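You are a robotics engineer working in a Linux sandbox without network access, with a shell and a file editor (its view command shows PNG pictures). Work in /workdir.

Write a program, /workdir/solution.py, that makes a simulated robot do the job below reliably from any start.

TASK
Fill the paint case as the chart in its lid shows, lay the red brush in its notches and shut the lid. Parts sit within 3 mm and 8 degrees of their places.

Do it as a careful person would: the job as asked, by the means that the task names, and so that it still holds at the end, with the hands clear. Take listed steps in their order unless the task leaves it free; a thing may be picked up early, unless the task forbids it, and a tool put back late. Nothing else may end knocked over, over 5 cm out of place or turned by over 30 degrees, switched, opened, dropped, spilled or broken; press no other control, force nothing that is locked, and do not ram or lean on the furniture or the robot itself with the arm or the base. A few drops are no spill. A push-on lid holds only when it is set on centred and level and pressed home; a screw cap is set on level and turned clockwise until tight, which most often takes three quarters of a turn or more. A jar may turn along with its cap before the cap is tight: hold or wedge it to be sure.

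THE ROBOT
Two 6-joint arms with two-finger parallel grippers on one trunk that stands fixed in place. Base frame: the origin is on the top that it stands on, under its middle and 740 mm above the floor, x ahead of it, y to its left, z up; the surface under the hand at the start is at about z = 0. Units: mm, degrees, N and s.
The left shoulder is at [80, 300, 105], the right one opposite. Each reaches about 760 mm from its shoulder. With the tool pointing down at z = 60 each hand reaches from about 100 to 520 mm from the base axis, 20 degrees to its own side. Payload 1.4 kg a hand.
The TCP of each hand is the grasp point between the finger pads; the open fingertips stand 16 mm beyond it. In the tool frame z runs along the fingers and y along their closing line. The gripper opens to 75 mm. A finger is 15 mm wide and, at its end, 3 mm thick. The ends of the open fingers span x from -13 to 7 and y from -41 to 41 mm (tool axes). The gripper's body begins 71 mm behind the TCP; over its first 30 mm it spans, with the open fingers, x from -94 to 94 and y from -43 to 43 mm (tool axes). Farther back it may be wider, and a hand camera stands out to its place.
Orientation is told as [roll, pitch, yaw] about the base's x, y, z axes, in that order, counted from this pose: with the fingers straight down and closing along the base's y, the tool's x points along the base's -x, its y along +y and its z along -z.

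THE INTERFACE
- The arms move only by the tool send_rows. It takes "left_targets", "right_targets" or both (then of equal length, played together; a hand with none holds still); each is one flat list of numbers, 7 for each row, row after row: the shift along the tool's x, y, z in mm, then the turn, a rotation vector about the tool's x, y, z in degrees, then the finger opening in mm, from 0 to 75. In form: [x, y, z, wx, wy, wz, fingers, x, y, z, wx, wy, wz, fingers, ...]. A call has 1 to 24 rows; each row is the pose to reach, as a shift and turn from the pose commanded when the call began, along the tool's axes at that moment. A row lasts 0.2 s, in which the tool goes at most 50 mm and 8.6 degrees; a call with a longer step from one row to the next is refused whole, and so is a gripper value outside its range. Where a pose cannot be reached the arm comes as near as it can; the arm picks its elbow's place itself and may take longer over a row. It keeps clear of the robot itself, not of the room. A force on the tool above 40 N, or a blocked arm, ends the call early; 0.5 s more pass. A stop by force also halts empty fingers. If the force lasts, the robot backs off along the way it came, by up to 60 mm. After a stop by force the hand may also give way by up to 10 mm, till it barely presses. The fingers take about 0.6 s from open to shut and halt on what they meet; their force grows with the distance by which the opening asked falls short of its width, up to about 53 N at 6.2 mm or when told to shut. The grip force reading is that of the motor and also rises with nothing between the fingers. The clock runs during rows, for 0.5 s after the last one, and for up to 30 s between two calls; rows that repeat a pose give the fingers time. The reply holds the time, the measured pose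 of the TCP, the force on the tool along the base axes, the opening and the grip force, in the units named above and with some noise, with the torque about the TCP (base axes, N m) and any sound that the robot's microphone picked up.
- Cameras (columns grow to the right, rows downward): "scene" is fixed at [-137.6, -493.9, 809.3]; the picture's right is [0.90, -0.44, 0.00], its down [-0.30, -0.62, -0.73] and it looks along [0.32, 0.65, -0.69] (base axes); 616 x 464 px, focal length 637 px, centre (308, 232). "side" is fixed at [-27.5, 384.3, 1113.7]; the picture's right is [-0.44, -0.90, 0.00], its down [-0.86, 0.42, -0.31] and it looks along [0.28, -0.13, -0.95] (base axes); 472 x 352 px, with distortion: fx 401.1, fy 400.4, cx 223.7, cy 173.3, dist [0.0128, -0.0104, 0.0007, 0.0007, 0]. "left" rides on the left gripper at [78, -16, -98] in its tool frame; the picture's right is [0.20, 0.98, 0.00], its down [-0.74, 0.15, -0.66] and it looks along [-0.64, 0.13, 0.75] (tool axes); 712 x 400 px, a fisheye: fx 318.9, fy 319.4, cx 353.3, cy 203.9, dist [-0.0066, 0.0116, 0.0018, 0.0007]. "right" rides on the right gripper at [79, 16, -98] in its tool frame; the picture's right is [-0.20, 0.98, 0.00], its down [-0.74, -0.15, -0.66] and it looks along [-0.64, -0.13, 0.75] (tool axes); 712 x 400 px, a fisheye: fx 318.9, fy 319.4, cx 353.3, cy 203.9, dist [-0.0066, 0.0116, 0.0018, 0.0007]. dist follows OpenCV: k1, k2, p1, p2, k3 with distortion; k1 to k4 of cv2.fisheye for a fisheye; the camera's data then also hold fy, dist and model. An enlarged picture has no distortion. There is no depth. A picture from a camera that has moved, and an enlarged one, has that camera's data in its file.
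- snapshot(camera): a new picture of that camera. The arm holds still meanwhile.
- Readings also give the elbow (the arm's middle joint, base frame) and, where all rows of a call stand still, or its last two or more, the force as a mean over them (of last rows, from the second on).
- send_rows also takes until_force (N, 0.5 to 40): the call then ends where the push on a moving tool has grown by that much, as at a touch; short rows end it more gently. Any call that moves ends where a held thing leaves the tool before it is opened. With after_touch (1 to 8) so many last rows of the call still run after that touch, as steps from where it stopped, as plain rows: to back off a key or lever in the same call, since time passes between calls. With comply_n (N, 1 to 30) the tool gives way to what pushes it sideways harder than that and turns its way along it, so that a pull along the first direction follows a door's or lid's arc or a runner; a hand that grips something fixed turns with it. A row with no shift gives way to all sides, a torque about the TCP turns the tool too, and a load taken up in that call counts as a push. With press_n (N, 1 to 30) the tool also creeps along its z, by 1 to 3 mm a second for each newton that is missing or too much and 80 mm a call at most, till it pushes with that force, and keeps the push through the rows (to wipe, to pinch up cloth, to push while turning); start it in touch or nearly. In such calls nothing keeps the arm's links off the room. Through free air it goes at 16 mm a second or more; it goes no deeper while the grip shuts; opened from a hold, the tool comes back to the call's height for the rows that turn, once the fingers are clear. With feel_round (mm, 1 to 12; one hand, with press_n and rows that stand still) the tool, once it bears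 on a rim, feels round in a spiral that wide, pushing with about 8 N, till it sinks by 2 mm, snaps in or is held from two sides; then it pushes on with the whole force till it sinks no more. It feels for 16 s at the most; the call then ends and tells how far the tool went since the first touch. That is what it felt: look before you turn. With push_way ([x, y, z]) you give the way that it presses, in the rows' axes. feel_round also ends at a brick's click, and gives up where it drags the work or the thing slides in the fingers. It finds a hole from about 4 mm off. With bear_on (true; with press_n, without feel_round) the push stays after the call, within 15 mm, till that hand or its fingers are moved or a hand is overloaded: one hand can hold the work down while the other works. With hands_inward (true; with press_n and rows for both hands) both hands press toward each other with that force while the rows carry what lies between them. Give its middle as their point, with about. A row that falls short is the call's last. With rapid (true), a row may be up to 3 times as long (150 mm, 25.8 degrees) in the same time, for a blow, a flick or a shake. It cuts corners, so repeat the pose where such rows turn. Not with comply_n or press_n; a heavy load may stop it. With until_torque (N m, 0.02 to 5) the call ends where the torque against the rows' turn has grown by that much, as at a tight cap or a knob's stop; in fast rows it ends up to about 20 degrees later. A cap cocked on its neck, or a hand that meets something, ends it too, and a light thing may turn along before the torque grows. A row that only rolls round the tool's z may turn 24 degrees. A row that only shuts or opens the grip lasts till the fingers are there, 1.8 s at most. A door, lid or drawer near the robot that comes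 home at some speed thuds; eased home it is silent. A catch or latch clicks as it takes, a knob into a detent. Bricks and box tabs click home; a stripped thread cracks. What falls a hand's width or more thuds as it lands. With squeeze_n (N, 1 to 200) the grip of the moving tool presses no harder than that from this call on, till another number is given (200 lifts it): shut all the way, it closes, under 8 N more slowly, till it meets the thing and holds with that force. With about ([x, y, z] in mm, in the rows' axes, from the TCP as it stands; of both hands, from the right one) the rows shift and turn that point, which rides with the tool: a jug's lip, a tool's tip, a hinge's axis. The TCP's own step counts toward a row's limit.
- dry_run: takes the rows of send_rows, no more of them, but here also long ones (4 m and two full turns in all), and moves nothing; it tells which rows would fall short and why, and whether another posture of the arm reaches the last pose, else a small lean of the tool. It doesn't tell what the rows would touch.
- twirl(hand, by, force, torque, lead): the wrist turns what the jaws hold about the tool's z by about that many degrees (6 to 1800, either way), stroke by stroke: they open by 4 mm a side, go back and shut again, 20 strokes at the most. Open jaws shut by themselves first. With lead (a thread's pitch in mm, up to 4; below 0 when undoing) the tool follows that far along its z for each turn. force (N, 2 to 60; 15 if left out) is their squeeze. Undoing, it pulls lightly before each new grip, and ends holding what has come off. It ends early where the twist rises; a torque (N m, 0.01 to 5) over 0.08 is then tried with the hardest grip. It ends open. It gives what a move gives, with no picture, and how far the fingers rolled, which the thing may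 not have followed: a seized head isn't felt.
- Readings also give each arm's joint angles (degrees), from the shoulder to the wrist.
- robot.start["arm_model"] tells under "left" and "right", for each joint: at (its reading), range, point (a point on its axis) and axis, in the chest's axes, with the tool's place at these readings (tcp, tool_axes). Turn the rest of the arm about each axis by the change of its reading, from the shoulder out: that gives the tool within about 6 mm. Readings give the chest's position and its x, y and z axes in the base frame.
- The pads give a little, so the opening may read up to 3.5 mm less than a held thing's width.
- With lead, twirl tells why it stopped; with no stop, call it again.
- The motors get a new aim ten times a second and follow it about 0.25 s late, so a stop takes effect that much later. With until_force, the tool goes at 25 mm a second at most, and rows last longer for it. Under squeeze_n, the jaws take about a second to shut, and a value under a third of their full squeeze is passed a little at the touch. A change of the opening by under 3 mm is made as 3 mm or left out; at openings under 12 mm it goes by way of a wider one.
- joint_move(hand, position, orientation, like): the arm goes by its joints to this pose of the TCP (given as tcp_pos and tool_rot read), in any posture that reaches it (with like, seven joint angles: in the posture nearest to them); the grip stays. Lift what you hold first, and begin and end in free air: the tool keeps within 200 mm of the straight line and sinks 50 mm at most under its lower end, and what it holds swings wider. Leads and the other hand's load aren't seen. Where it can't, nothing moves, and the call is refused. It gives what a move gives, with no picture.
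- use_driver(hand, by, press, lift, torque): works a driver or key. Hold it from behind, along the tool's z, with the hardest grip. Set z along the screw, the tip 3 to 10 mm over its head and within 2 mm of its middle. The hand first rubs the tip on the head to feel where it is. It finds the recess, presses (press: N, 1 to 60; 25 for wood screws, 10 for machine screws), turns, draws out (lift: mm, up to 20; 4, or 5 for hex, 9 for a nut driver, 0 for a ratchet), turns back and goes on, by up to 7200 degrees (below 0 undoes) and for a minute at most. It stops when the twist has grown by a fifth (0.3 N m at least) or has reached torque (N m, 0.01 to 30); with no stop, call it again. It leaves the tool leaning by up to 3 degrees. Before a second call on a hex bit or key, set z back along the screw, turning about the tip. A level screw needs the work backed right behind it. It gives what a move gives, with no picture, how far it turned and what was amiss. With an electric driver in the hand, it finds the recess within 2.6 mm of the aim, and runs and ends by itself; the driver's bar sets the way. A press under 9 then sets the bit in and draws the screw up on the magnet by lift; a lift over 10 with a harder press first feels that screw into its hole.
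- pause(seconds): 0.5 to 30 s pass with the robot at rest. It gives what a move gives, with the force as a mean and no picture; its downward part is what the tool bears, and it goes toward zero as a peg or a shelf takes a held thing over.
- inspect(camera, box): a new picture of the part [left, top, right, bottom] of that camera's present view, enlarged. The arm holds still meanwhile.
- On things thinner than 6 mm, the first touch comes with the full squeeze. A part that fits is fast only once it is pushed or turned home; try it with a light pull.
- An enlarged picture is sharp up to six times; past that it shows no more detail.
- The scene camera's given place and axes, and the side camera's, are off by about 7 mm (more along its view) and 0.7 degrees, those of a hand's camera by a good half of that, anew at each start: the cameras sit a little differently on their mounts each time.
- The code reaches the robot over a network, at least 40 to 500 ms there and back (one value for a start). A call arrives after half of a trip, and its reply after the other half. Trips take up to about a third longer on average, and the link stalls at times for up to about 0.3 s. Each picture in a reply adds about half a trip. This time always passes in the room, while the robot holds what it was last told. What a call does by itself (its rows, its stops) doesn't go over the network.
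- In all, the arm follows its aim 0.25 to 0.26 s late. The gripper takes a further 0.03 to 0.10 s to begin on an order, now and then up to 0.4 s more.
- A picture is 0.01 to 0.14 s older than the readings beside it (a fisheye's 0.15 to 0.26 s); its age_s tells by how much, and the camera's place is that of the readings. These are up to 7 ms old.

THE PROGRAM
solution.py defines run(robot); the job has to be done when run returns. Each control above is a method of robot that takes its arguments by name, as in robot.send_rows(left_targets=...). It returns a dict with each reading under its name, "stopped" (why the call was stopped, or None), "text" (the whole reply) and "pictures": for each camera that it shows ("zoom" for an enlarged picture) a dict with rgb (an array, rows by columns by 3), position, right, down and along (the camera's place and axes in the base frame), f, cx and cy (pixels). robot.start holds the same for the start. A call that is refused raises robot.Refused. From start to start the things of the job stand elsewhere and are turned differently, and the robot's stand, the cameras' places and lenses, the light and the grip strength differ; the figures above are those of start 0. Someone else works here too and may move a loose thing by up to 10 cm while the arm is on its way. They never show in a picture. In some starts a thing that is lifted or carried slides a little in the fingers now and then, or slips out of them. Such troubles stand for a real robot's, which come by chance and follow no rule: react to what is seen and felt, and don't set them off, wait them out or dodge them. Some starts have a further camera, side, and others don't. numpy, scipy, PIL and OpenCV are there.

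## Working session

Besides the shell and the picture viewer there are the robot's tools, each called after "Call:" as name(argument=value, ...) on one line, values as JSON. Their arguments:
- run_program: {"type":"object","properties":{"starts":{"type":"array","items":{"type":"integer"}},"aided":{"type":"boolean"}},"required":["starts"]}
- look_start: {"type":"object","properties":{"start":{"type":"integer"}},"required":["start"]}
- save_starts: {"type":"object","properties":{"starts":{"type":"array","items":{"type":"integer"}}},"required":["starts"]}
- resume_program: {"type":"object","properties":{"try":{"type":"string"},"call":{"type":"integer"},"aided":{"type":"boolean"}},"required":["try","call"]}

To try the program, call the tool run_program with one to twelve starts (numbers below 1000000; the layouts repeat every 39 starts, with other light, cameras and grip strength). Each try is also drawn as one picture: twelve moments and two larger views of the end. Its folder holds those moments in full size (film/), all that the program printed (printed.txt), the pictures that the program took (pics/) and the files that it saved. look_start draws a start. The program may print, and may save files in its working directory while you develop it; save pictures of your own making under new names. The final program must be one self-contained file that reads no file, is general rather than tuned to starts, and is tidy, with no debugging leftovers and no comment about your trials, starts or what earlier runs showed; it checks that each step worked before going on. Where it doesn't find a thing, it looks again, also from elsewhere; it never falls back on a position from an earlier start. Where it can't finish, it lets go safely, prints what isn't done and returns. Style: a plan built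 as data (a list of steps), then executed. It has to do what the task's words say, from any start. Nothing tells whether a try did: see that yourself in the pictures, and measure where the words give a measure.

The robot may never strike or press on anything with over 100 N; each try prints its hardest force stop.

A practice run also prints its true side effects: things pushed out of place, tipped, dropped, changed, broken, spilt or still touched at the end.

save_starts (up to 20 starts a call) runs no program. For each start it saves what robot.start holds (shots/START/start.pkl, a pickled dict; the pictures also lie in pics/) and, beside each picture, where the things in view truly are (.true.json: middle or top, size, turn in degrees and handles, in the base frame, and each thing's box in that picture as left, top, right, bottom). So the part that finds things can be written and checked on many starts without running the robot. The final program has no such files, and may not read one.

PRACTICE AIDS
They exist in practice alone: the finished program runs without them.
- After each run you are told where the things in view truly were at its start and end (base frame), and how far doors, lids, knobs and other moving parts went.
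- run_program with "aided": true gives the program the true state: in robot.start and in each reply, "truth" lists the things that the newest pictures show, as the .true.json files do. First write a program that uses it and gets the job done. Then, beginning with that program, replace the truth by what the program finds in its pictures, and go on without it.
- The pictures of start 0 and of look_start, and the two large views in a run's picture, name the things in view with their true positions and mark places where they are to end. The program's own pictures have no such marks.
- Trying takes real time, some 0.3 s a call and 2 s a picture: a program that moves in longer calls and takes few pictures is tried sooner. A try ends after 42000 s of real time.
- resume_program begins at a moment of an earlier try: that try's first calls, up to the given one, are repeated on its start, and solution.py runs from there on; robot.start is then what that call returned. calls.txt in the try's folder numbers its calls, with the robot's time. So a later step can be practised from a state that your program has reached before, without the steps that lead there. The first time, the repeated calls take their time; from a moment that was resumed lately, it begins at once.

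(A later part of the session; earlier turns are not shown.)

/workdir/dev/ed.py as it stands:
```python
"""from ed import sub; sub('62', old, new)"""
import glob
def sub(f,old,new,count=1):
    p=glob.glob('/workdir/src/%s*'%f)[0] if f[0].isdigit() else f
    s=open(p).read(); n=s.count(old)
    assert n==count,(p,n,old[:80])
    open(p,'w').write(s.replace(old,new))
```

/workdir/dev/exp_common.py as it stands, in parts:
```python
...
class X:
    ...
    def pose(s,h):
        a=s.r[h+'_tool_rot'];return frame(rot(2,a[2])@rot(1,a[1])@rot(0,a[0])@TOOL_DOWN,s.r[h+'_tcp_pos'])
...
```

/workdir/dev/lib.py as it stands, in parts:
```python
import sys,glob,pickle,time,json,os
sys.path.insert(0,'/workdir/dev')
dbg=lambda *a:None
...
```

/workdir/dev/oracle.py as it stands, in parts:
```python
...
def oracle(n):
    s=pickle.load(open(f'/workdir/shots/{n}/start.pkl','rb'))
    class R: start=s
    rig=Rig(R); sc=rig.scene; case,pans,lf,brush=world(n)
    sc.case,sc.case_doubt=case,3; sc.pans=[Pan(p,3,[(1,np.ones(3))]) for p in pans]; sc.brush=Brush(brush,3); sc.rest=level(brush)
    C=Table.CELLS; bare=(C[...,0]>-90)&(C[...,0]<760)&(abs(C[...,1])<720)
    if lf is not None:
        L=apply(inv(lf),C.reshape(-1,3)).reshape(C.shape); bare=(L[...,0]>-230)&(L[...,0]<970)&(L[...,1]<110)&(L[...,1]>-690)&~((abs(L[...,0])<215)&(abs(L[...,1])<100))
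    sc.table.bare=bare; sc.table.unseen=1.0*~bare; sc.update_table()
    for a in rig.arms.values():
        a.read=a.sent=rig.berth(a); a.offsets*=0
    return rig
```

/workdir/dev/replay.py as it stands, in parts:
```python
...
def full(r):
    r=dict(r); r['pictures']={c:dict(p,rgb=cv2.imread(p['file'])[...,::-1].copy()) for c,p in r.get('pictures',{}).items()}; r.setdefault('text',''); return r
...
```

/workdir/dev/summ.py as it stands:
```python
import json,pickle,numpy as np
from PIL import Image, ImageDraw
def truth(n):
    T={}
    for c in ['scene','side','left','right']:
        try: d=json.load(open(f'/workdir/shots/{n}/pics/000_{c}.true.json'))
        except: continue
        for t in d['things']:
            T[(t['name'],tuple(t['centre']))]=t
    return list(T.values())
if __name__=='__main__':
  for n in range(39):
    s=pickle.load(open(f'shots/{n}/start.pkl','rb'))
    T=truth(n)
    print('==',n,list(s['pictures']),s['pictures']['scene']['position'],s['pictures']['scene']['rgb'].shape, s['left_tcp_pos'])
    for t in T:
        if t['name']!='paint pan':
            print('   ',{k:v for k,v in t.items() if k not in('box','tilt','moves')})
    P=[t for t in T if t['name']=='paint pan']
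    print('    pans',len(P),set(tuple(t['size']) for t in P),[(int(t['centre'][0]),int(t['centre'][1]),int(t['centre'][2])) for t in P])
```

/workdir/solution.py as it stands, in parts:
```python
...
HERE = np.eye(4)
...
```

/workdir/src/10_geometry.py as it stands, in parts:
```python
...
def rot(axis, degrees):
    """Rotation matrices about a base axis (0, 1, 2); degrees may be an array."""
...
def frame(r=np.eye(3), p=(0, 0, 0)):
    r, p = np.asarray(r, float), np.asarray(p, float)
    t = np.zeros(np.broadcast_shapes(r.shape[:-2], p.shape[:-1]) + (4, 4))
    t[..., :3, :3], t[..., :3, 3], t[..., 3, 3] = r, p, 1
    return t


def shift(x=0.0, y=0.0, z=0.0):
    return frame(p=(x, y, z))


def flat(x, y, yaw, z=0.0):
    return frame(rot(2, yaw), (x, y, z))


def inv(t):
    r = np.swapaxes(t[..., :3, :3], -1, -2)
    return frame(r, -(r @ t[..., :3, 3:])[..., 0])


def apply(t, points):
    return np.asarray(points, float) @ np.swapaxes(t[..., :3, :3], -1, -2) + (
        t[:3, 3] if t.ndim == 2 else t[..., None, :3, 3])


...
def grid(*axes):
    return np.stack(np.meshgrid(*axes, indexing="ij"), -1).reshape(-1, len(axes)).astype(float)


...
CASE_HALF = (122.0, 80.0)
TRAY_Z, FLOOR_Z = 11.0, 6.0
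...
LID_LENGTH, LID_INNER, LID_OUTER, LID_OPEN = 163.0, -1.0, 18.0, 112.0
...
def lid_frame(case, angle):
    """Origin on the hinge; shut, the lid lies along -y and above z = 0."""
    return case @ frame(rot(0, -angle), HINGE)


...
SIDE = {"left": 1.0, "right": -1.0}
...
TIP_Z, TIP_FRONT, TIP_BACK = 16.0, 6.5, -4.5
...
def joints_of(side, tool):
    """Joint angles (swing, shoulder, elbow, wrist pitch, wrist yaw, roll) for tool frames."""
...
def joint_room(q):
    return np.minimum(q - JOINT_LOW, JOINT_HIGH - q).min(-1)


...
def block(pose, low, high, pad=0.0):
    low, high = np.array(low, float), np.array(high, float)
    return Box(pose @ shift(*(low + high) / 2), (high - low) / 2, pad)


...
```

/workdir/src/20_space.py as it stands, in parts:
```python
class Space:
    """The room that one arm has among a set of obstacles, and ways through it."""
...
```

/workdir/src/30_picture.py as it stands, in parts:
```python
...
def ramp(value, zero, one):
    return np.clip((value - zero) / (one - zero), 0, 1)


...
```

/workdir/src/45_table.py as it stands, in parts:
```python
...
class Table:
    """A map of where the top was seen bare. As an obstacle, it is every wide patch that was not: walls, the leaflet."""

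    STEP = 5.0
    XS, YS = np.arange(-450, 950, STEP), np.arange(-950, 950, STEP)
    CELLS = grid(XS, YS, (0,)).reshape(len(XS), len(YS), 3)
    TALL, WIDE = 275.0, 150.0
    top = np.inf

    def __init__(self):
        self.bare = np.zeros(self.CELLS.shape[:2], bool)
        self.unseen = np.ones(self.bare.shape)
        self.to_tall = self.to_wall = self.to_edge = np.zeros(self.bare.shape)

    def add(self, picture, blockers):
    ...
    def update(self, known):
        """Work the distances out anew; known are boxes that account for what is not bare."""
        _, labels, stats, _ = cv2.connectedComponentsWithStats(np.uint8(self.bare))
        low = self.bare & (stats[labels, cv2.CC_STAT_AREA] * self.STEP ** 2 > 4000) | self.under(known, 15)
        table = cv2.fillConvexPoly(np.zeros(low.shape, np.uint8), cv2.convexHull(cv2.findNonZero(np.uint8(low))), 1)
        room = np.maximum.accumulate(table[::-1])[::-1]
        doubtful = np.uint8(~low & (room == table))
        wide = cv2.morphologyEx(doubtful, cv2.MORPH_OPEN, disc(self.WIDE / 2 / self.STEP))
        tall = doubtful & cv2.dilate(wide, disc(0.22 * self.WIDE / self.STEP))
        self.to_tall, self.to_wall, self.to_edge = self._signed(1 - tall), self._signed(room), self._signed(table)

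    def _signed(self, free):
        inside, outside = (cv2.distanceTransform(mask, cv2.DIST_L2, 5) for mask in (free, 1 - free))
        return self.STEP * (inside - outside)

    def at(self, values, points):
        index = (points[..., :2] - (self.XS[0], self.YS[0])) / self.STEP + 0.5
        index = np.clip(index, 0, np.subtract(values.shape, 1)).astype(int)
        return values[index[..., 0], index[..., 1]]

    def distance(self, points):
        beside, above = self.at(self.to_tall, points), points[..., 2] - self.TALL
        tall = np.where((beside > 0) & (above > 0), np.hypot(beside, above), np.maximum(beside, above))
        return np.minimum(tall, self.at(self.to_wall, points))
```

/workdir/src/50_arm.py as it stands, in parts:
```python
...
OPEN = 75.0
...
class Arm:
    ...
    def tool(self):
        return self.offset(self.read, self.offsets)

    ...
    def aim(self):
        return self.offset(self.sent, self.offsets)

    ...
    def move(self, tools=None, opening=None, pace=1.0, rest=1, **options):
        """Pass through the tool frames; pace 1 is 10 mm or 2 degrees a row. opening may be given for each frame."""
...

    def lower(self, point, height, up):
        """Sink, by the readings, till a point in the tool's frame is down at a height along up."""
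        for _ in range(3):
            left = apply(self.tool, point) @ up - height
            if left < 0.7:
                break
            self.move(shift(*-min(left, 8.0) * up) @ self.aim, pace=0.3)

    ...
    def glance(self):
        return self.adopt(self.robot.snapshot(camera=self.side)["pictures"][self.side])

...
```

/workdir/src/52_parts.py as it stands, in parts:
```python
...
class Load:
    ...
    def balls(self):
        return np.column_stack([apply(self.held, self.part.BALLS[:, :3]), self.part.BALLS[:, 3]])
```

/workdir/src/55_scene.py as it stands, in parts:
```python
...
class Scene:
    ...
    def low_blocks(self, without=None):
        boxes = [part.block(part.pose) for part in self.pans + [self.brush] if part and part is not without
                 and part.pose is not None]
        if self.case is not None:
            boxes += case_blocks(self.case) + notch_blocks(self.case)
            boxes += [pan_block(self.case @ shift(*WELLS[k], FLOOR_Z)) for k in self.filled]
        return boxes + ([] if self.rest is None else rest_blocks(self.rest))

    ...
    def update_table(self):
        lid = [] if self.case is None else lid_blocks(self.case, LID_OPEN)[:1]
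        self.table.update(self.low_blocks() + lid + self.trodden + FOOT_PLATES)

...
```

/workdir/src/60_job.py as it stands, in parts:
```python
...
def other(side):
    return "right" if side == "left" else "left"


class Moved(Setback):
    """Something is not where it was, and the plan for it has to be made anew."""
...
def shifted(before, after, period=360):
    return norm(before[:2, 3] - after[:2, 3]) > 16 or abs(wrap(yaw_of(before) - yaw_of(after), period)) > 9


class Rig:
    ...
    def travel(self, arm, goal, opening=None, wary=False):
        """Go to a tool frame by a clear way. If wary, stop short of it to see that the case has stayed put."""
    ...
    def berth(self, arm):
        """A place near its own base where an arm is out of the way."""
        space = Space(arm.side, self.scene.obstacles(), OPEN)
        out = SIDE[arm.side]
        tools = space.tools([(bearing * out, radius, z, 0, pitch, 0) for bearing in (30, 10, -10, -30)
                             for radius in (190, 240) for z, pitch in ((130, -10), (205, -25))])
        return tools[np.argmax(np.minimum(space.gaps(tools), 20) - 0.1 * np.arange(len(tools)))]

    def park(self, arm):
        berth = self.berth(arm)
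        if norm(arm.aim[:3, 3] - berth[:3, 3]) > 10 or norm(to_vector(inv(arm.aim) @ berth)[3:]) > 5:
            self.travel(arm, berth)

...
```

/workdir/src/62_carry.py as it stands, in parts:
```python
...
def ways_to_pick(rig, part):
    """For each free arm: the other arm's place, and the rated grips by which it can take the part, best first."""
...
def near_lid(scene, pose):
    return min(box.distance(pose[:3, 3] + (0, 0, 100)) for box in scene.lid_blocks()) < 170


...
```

View /workdir/view/m.png

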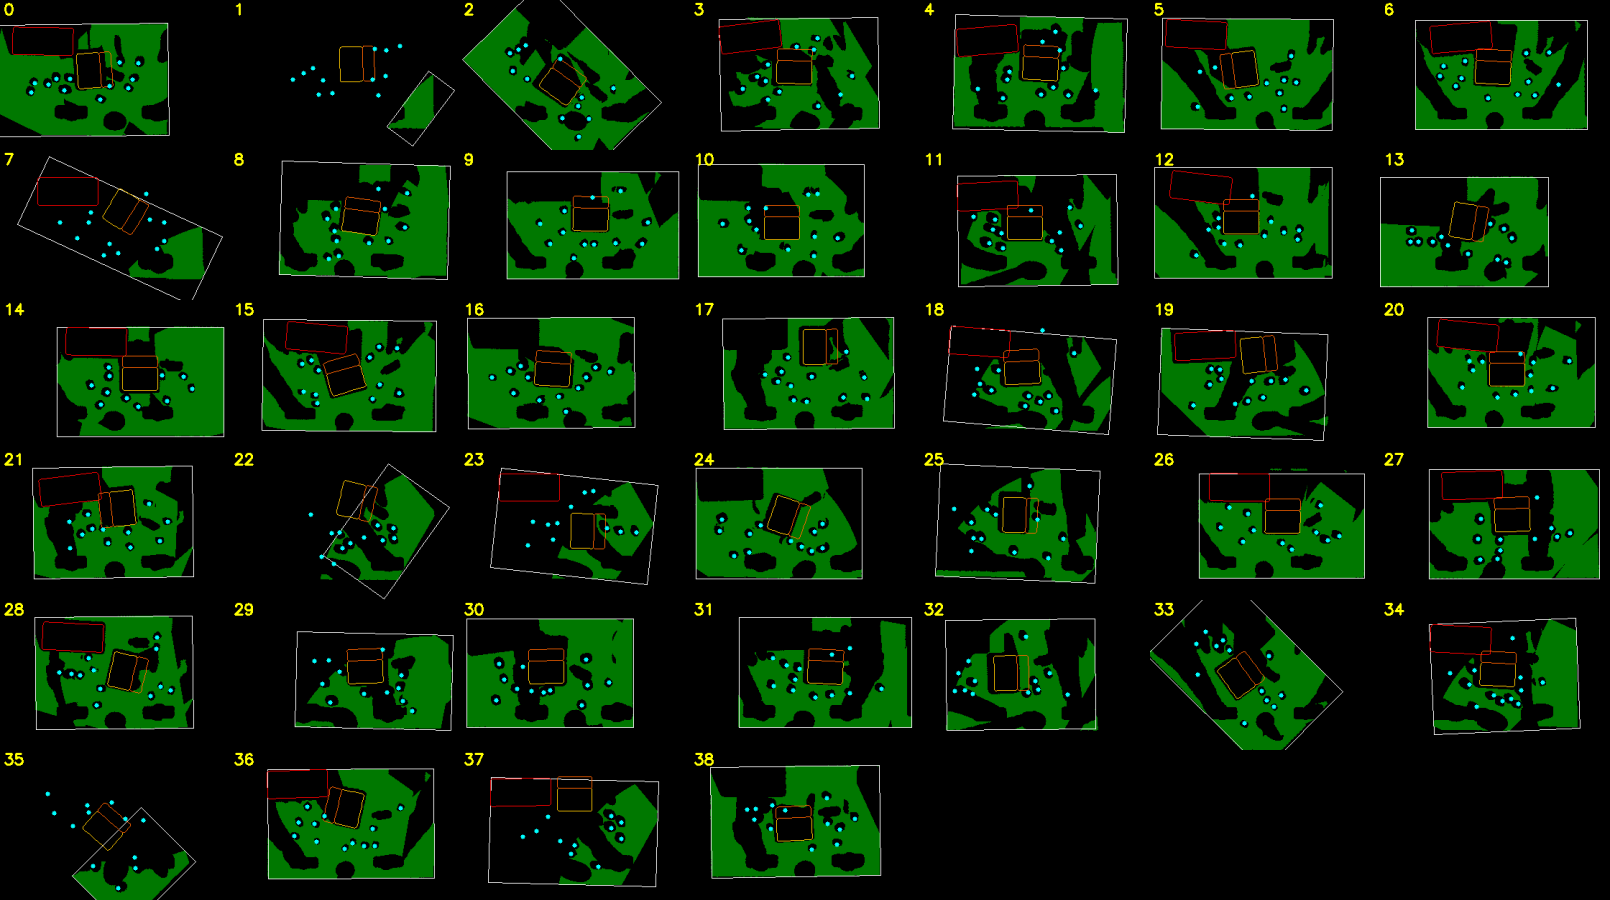

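```bash
cd /workdir/dev; cat > ../src/64_lid.py <<'EOF'


# ---------------------------------------------------------------------------
# Turning the lid
# ---------------------------------------------------------------------------

OVERLAP, PLAY, LET_DOWN = 17.0, 9.0, -4.0


def fork_frame(x, flip, slope, slant, angle):
    """The tool frame, in the case's, and the opening that put the lid's edge between the fingers.

    The fingers point along a lid of the angle slope, turned sideways by slant. Over the last degrees the
    lower one stays above the case's rim and slides out from under the lid; angles below 0 draw it on.
    """
    edge = apply(lid_frame(HERE, max(angle, 0)), (x, -LID_LENGTH, LID_INNER))
    axes = frame(rot(0, -slope), edge)
    skew, thick = np.radians(slope - max(angle, 0)), LID_OUTER - LID_INNER
    depth = OVERLAP + thick * max(0.0, -np.sin(skew))
    outer = PLAY + max(thick * np.cos(skew), thick / np.cos(skew) + depth * np.tan(skew))
    inner = max(min(0.0, depth * np.tan(skew)) - PLAY * ramp(angle, 80, LID_OPEN), outer - 3 - OPEN)
    opening, tip = min(OPEN, outer - inner), apply(axes, (0, depth, inner))
    if tip[2] < TRAY_Z + 4:
        tip[1:] = edge[1] + (edge[2] - TRAY_Z - 4) / np.tan(np.radians(slope)) + 3 * min(angle, 0), TRAY_Z + 4
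    r = axes[:3, :3] @ rot(2, slant) @ rot(0, -90) @ rot(2, 90 + 90 * flip)
    return frame(r, tip + axes[:3, 2] * opening / 2) @ shift(z=-TIP_Z), opening


@dataclass
class Fork:
    """A way to turn the lid with its edge loosely between the open fingers, so that it can neither fall nor slam.

    first and last are the fingers' slope and slant with the lid open and at the angle end.
    """
    arm: Arm
    x: float
    flip: int
    first: np.ndarray
    last: np.ndarray
    end: float

    def at(self, angle):
        slope, slant = self.last + (self.first - self.last) * ramp(angle, max(self.end, 0), LID_OPEN)
        return fork_frame(self.x, self.flip, slope, slant, angle)

    def sweep(self, case, start, end, step):
        angles = np.linspace(start, end, int(abs(end - start) / step) + 2)
        tools, openings = zip(*map(self.at, angles))
        return angles, case @ np.array(tools), np.array(openings)

    def drawn_back(self, case, angle, distance):
        slope = self.first[0] if angle == LID_OPEN else self.last[0]
        return case @ shift(*rot(0, -slope) @ (0, -distance, 0)) @ self.at(angle)[0]


def lid_shell(case, angle):
    """The lid as a hollow tray with its tab."""
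    lid, (x, y) = lid_frame(case, max(angle, 0)), (CASE_HALF[0], -LID_LENGTH)
    return [block(lid, low, high) for low, high in (
        ((-x, y, 13), (x, 0, LID_OUTER)), ((-x, y, LID_INNER), (x, y + 7, LID_OUTER)),
        ((-x, y, LID_INNER), (7 - x, 0, LID_OUTER)), ((x - 7, y, LID_INNER), (x, 0, LID_OUTER)),
        ((-19, y - 13, 8), (19, y, LID_OUTER + 1)))]


def rate_fork_frames(rig, space, angle, tools, openings):
    """How well a hand can stand at these frames with the lid at the angle; -inf if not at all."""
    room = joint_room(joints_of(space.side, tools))
    gaps = np.full(len(tools), -99.0)
    gaps[room > 4] = space.gaps(shift(z=8 * (angle < 20)) @ tools[room > 4])
    for k in np.flatnonzero(gaps > 2):
        gaps[k] = min(gaps[k], 8 + Space(space.side, lid_shell(rig.scene.case, angle), openings[k]).gaps(tools[k])[0])
    return np.where(gaps > 2, np.minimum(gaps, 12) + 0.4 * np.minimum(room, 14), -np.inf)


def ways_to_fork(rig, end, sides=tuple(SIDE)):
    """Forks that can turn the lid from open to the angle, best first."""
    scene, found = rig.scene, []
    slants = np.arange(-60, 61, 15)
    starts = grid((47, 55, 65, 75, 88, 100, 112), slants)
    ends = grid([slope for slope in (30, 37, 45, 55, 65, 75) if abs(slope - max(end, 0)) <= 55], slants)
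    for side in sides:
        arm, mate = rig.arms[side], rig.arms[other(side)]
        space = Space(side, scene.low_blocks() + [scene.table], OPEN, None, mate.balls(rig.berth(mate)))

        def best(x, flip, options, angle):
            tools, openings = zip(*(fork_frame(x, flip, *option, angle) for option in options))
            ratings = rate_fork_frames(rig, space, angle, scene.case @ np.array(tools), openings)
            ratings -= 0.06 * np.abs(options[:, 1]) + 0.002 * np.maximum(np.abs(options[:, 0] - angle) - 15, 0) ** 2
            return [(ratings[k], options[k]) for k in np.argsort(-ratings)[:2] if ratings[k] > -np.inf]

        for x, flip in itertools.product((-104, -90, 90, 104) + (-50, 50) * (end > 20), (-1, 1)):
            firsts = best(x, flip, starts, LID_OPEN)
            for (a, first), (b, last) in itertools.product(firsts, best(x, flip, ends, end) if firsts else []):
                fork = Fork(arm, x, flip, first, last, end)
                stops = [(LID_OPEN, fork.drawn_back(scene.case, LID_OPEN, 40), OPEN),
                         *list(zip(*fork.sweep(scene.case, LID_OPEN, end, 14)))[1:-1]]
                worst = min(rate_fork_frames(rig, space, angle, tool[None], [opening])[0] for angle, tool, opening in stops)
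                if worst > -np.inf:
                    found.append((a + b + worst, fork))
                    break
    return [fork for _, fork in sorted(found, key=lambda pair: -pair[0])]


def take_lid(rig, fork):
    """Put the fingers round the open lid's edge and ease it forward."""
    arm, scene, case = fork.arm, rig.scene, rig.scene.case
    rig.park(rig.arms[other(arm.side)])
    rig.travel(arm, fork.drawn_back(case, LID_OPEN, 40), OPEN, wary=True)
    rig.glance(arm)
    if shifted(case, scene.case):
        raise Moved("the case")
    arm.follow([fork.drawn_back(scene.case, LID_OPEN, distance) for distance in (33, 16, 0)], [OPEN] * 3, 1)
    turn_lid(rig, fork, fork.end)


def turn_lid(rig, fork, angle):
    arm, scene = fork.arm, rig.scene
    _, tools, openings = fork.sweep(scene.case, scene.lid, angle, 2.0)
    arm.at_lid, scene.lid = tools[-1], max(angle, 0)
    arm.follow(tools, openings, 10)


def feels_lid(arm):
    """Whether the lid is between the fingers."""
    opening = arm.opening
    arm.move(opening=0, squeeze_n=4)
    width = arm.width
    arm.move(opening=opening)
    dbg('lid width', width)  #D
    return width > 8


def leave_lid_open(rig, fork):
    turn_lid(rig, fork, LID_OPEN)
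    fork.arm.move([fork.drawn_back(rig.scene.case, LID_OPEN, distance) for distance in (0, 40)], OPEN)
    fork.arm.at_lid = None
    rig.glance(fork.arm)


def imagine_held_lid(rig, fork, question):
    """The answer to a question about the scene, if the lid were held by this fork."""
    fork.arm.at_lid, rig.scene.lid = rig.scene.case @ fork.at(fork.end)[0], fork.end
    try:
        return question()
    finally:
        fork.arm.at_lid, rig.scene.lid = None, LID_OPEN


def best_hold(rig, parts):
    """The fork that leaves the other hand the best grips on parts behind the lid, or None."""
    def best_grips():
        return sum(max([20 + rated[0][0] for _, _, rated in ways_to_pick(rig, part) if rated] + [0]) for part in parts)

    holds = []
    for side, angle in itertools.product(SIDE, (55.0, 30.0)):
        for rank, fork in enumerate(ways_to_fork(rig, angle, [side])):
            rating = imagine_held_lid(rig, fork, best_grips)
            holds += [(rating + 0.03 * angle - 0.4 * rank, fork)] if rating > 0 else []
    return max(holds, key=lambda hold: hold[0])[1] if holds else None
EOF
cat > /tmp/e.py <<'EOF'
import sys,re; sys.path.insert(0,'/workdir/dev')
from ed import sub
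sub('50','''    def lower(self, point, height, up):''','''    def follow(self, tools, openings, stride):
        """Go along tool frames, so many at a time, making up for how far the arm has sagged or trailed so far."""
        for first in range(0, len(tools), stride):
            lag = np.clip(self.aim[:3, 3] - self.tool[:3, 3], -12, 12)
            self.move(shift(*lag) @ np.array(tools[first:first + stride]), openings[first:first + stride], pace=0.7)

    def lower(self, point, height, up):''')
sub('45','''    """A map of where the top was seen bare. As an obstacle, it is every wide patch that was not: walls, the leaflet."""
''','''    """A map of where the top was seen bare. As an obstacle, it is every wide patch that was not.

    Beyond the top's outline those are walls; within it, the leaflet, which leans back from its long front edge.
    """
''')
sub('45','TALL, WIDE = 275.0, 150.0','TALL, WIDE, LEAN = 275.0, 150.0, 0.44')
sub('45','''        self.to_tall = self.to_wall''','''        self.lean = np.zeros(3)
        self.to_tall = self.to_wall''')
sub('45','''self._signed(room), self._signed(table)
''','''self._signed(room), self._signed(table)
        foot = (self.to_tall < 0) & (self.to_tall > -8) & (self.to_edge > 15) & (self.unseen < 0.6)
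        self.lean = self.LEAN * self._across(self.CELLS[foot])

    def _across(self, cells):
        """The way, from the robot, across a long straight row of these cells; zero if there is none."""
        ways = rot(2, np.arange(-58, 59, 2)) @ (1.0, 0, 0)
        counts = [np.convolve(np.histogram(cells @ way, np.arange(0, 1000, 5))[0], np.ones(3)).max() for way in ways]
        return ways[np.argmax(ndimage.uniform_filter1d(counts, 5, float))] * (max(counts) * self.STEP > 270)
'''.replace("ndimage.uniform_filter1d(counts, 5, float)","np.convolve(counts, np.ones(5), \"same\")"))
sub('45','''        beside, above = self.at(self.to_tall, points), points[..., 2] - self.TALL
''','''        foot = points - self.lean * np.clip(points[..., 2:], 0, self.TALL)
        beside = np.maximum(self.at(self.to_tall, points), 0.9 * self.at(self.to_tall, foot))
        above = points[..., 2] - self.TALL
''')
sub('/workdir/dev/oracle.py','''    C=Table.CELLS; bare=(C[...,0]>-90)&(C[...,0]<760)&(abs(C[...,1])<720)
    if lf is not None:
        L=apply(inv(lf),C.reshape(-1,3)).reshape(C.shape); bare=(L[...,0]>-230)&(L[...,0]<970)&(L[...,1]<110)&(L[...,1]>-690)&~((abs(L[...,0])<215)&(abs(L[...,1])<100))
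    sc.table.bare=bare; sc.table.unseen=1.0*~bare; sc.update_table()
''','''    C=Table.CELLS; T=flat(320,{17:-26,22:-26,9:-128}.get(n,case[1,3]),0)
    if n in(2,33,35): T=flat(*{2:(283,88),33:(335,140),35:(320,110)}[n],-45)
    if n in(11,19,18,37): T=shift(-35)@T
    if lf is None: lf=T@flat(285,370,-90)
    L=apply(inv(lf),C.reshape(-1,3)).reshape(C.shape); U=apply(inv(T),C.reshape(-1,3)).reshape(C.shape)
    bare=(abs(U[...,0])<395)&(abs(U[...,1])<595)&~((abs(L[...,0])<215)&(L[...,1]>-101))
    sc.table.bare=bare; sc.table.unseen=0.3*~bare; sc.update_table()
''')
EOF
python /tmp/e.py; cat > t_trap.py <<'EOF'
from oracle import *
fs=lambda f: f and '%s x%d f%d %s %s e%d'%(f.arm.side,f.x,f.flip,f.first.astype(int),f.last.astype(int),f.end)
for n in map(int,sys.argv[1:]):
    rig=oracle(n); sc=rig.scene; t=time.time(); out=[]
    F=ways_to_fork(rig,LET_DOWN); t1=time.time()-t
    for p in sc.pans:
        r=max([rated[0][0] for _,_,rated in ways_to_pick(rig,p) if rated],default=-99)
        if r<1:
            h=best_hold(rig,[p]) if near_lid(sc,p.pose) else None
            g=imagine_held_lid(rig,h,lambda: max(r[0][0] for _,_,r in ways_to_pick(rig,p) if r)) if h else -99
            out.append('%.0f'%g if g>6 else (np.round(apply(inv(sc.case),p.pose[:3,3])[:2]-(0,82)).astype(int).tolist(),np.round(p.pose[:2,3]).astype(int).tolist(),'%.1f'%r,fs(h),'%.1f'%g))
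    print(n,'lean%.0f'%np.degrees(np.arctan2(*sc.table.lean[1::-1])) if sc.table.lean.any() else 'nolean',len(F),fs(F[0]) if F else '-','|',*out,'%.0f/%.0fs'%(t1,time.time()-t),flush=True)
EOF
export OMP_NUM_THREADS=1 OPENBLAS_NUM_THREADS=1; (python t_trap.py $(seq 0 19) > /tmp/a.txt & python t_trap.py $(seq 20 38) > /tmp/b.txt; wait); cat /tmp/a.txt /tmp/b.txt
```

```text
0 lean0 3 left x104 f-1 [75  0] [45  0] e-4 | 11 3/15s
1 lean0 4 left x90 f-1 [65 15] [45  0] e-4 | 12 11 3/24s
2 lean-44 4 left x-104 f-1 [75  0] [ 45 -15] e-4 | 11 2/13s
3 lean8 8 left x-104 f1 [75  0] [55  0] e-4 | 7 10 9 2/29s
4 lean4 10 left x-104 f1 [65  0] [45  0] e-4 | 11 ([3, 103], [555, -51], '-99.0', None, '-99.0') ([93, 179], [626, -145], '-99.0', 'left x-50 f1 [ 65 -15] [37  0] e55', '5.9') 2/31s
5 lean-2 6 right x-90 f1 [ 55 -15] [45  0] e-4 | 2/3s
6 lean6 10 right x90 f-1 [75 15] [45  0] e-4 | 3/5s
7 lean0 1 left x104 f-1 [75 15] [55 45] e-4 | 12 2/9s
8 lean0 8 right x90 f-1 [75  0] [55  0] e-4 | 3/6s
9 lean0 9 right x104 f-1 [75  0] [45  0] e-4 | 10 4/19s
10 lean0 8 left x104 f1 [ 75 -15] [45  0] e-4 | 11 3/14s
11 lean2 8 right x90 f-1 [75 15] [45  0] e-4 | 9 2/12s
12 lean-6 7 left x104 f1 [ 75 -15] [45  0] e-4 | 10 2/10s
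13 lean0 3 left x90 f-1 [75  0] [45 15] e-4 | 11 1/5s
14 lean0 8 right x-104 f-1 [75 15] [55  0] e-4 | 1/2s
15 lean-6 8 right x104 f-1 [75 15] [45  0] e-4 | 1/2s
16 lean0 8 left x104 f1 [ 75 -15] [45  0] e-4 | 1/2s
17 lean0 4 left x104 f-1 [75 60] [45  0] e-4 | 11 1/8s
18 lean-4 8 left x-104 f1 [75  0] [45  0] e-4 | ([155, 205], [636, -51], '-99.0', None, '-99.0') 2/16s
19 lean2 1 left x104 f-1 [75 15] [45 15] e-4 | 1/3s
20 lean-6 7 right x104 f-1 [75  0] [45  0] e-4 | 11 3/12s
21 lean8 4 right x-104 f1 [ 75 -15] [55  0] e-4 | 11 2/12s
22 lean0 0 - | 2/4s
23 lean0 6 left x90 f-1 [65  0] [45  0] e-4 | 10 12 2/18s
24 lean0 2 left x90 f-1 [88 15] [55  0] e-4 | 1/3s
25 lean0 1 left x104 f-1 [75  0] [45  0] e-4 | ([-208, 16], [599, 37], '-2.4', None, '-99.0') 11 2/13s
26 lean0 8 right x90 f-1 [75  0] [45  0] e-4 | 3/5s
27 lean4 7 right x90 f-1 [75  0] [45  0] e-4 | 2/4s
28 lean-2 1 left x104 f-1 [65  0] [45  0] e-4 | 3/6s
29 lean0 7 right x-104 f-1 [65  0] [45  0] e-4 | 11 5/16s
30 lean0 8 left x104 f1 [ 75 -15] [45  0] e-4 | 1/2s
31 lean0 5 right x90 f-1 [75  0] [45  0] e-4 | 9 3/16s
32 lean0 4 left x90 f-1 [75  0] [45  0] e-4 | 11 ([-252, 64], [593, 62], '-99.0', None, '-99.0') 11 2/20s
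33 lean-44 5 left x-104 f-1 [75 15] [45  0] e-4 | 3/5s
34 lean-2 8 left x-104 f1 [ 75 -15] [45  0] e-4 | 7 3/14s
35 lean-44 8 left x-104 f-1 [75 15] [45  0] e-4 | 11 10 4/33s
36 lean2 7 right x-90 f1 [ 65 -15] [45  0] e-4 | 11 1/8s
37 lean0 4 right x104 f-1 [55 15] [55  0] e-4 | 1/2s
38 lean0 7 right x104 f-1 [75 15] [45  0] e-4 | 11 11 2/23s
```

```bash
cd /workdir; ls; wc -l src/*.py
```

```text
dev
pics
runs
shots
solution.py
src
start0
view
   320 src/10_geometry.py
   129 src/20_space.py
   277 src/30_picture.py
   129 src/40_models.py
    80 src/45_table.py
   174 src/47_find.py
   174 src/50_arm.py
   101 src/52_parts.py
   171 src/55_scene.py
   144 src/60_job.py
   370 src/62_carry.py
   159 src/64_lid.py
   237 src/70_survey.py
  2465 total
```

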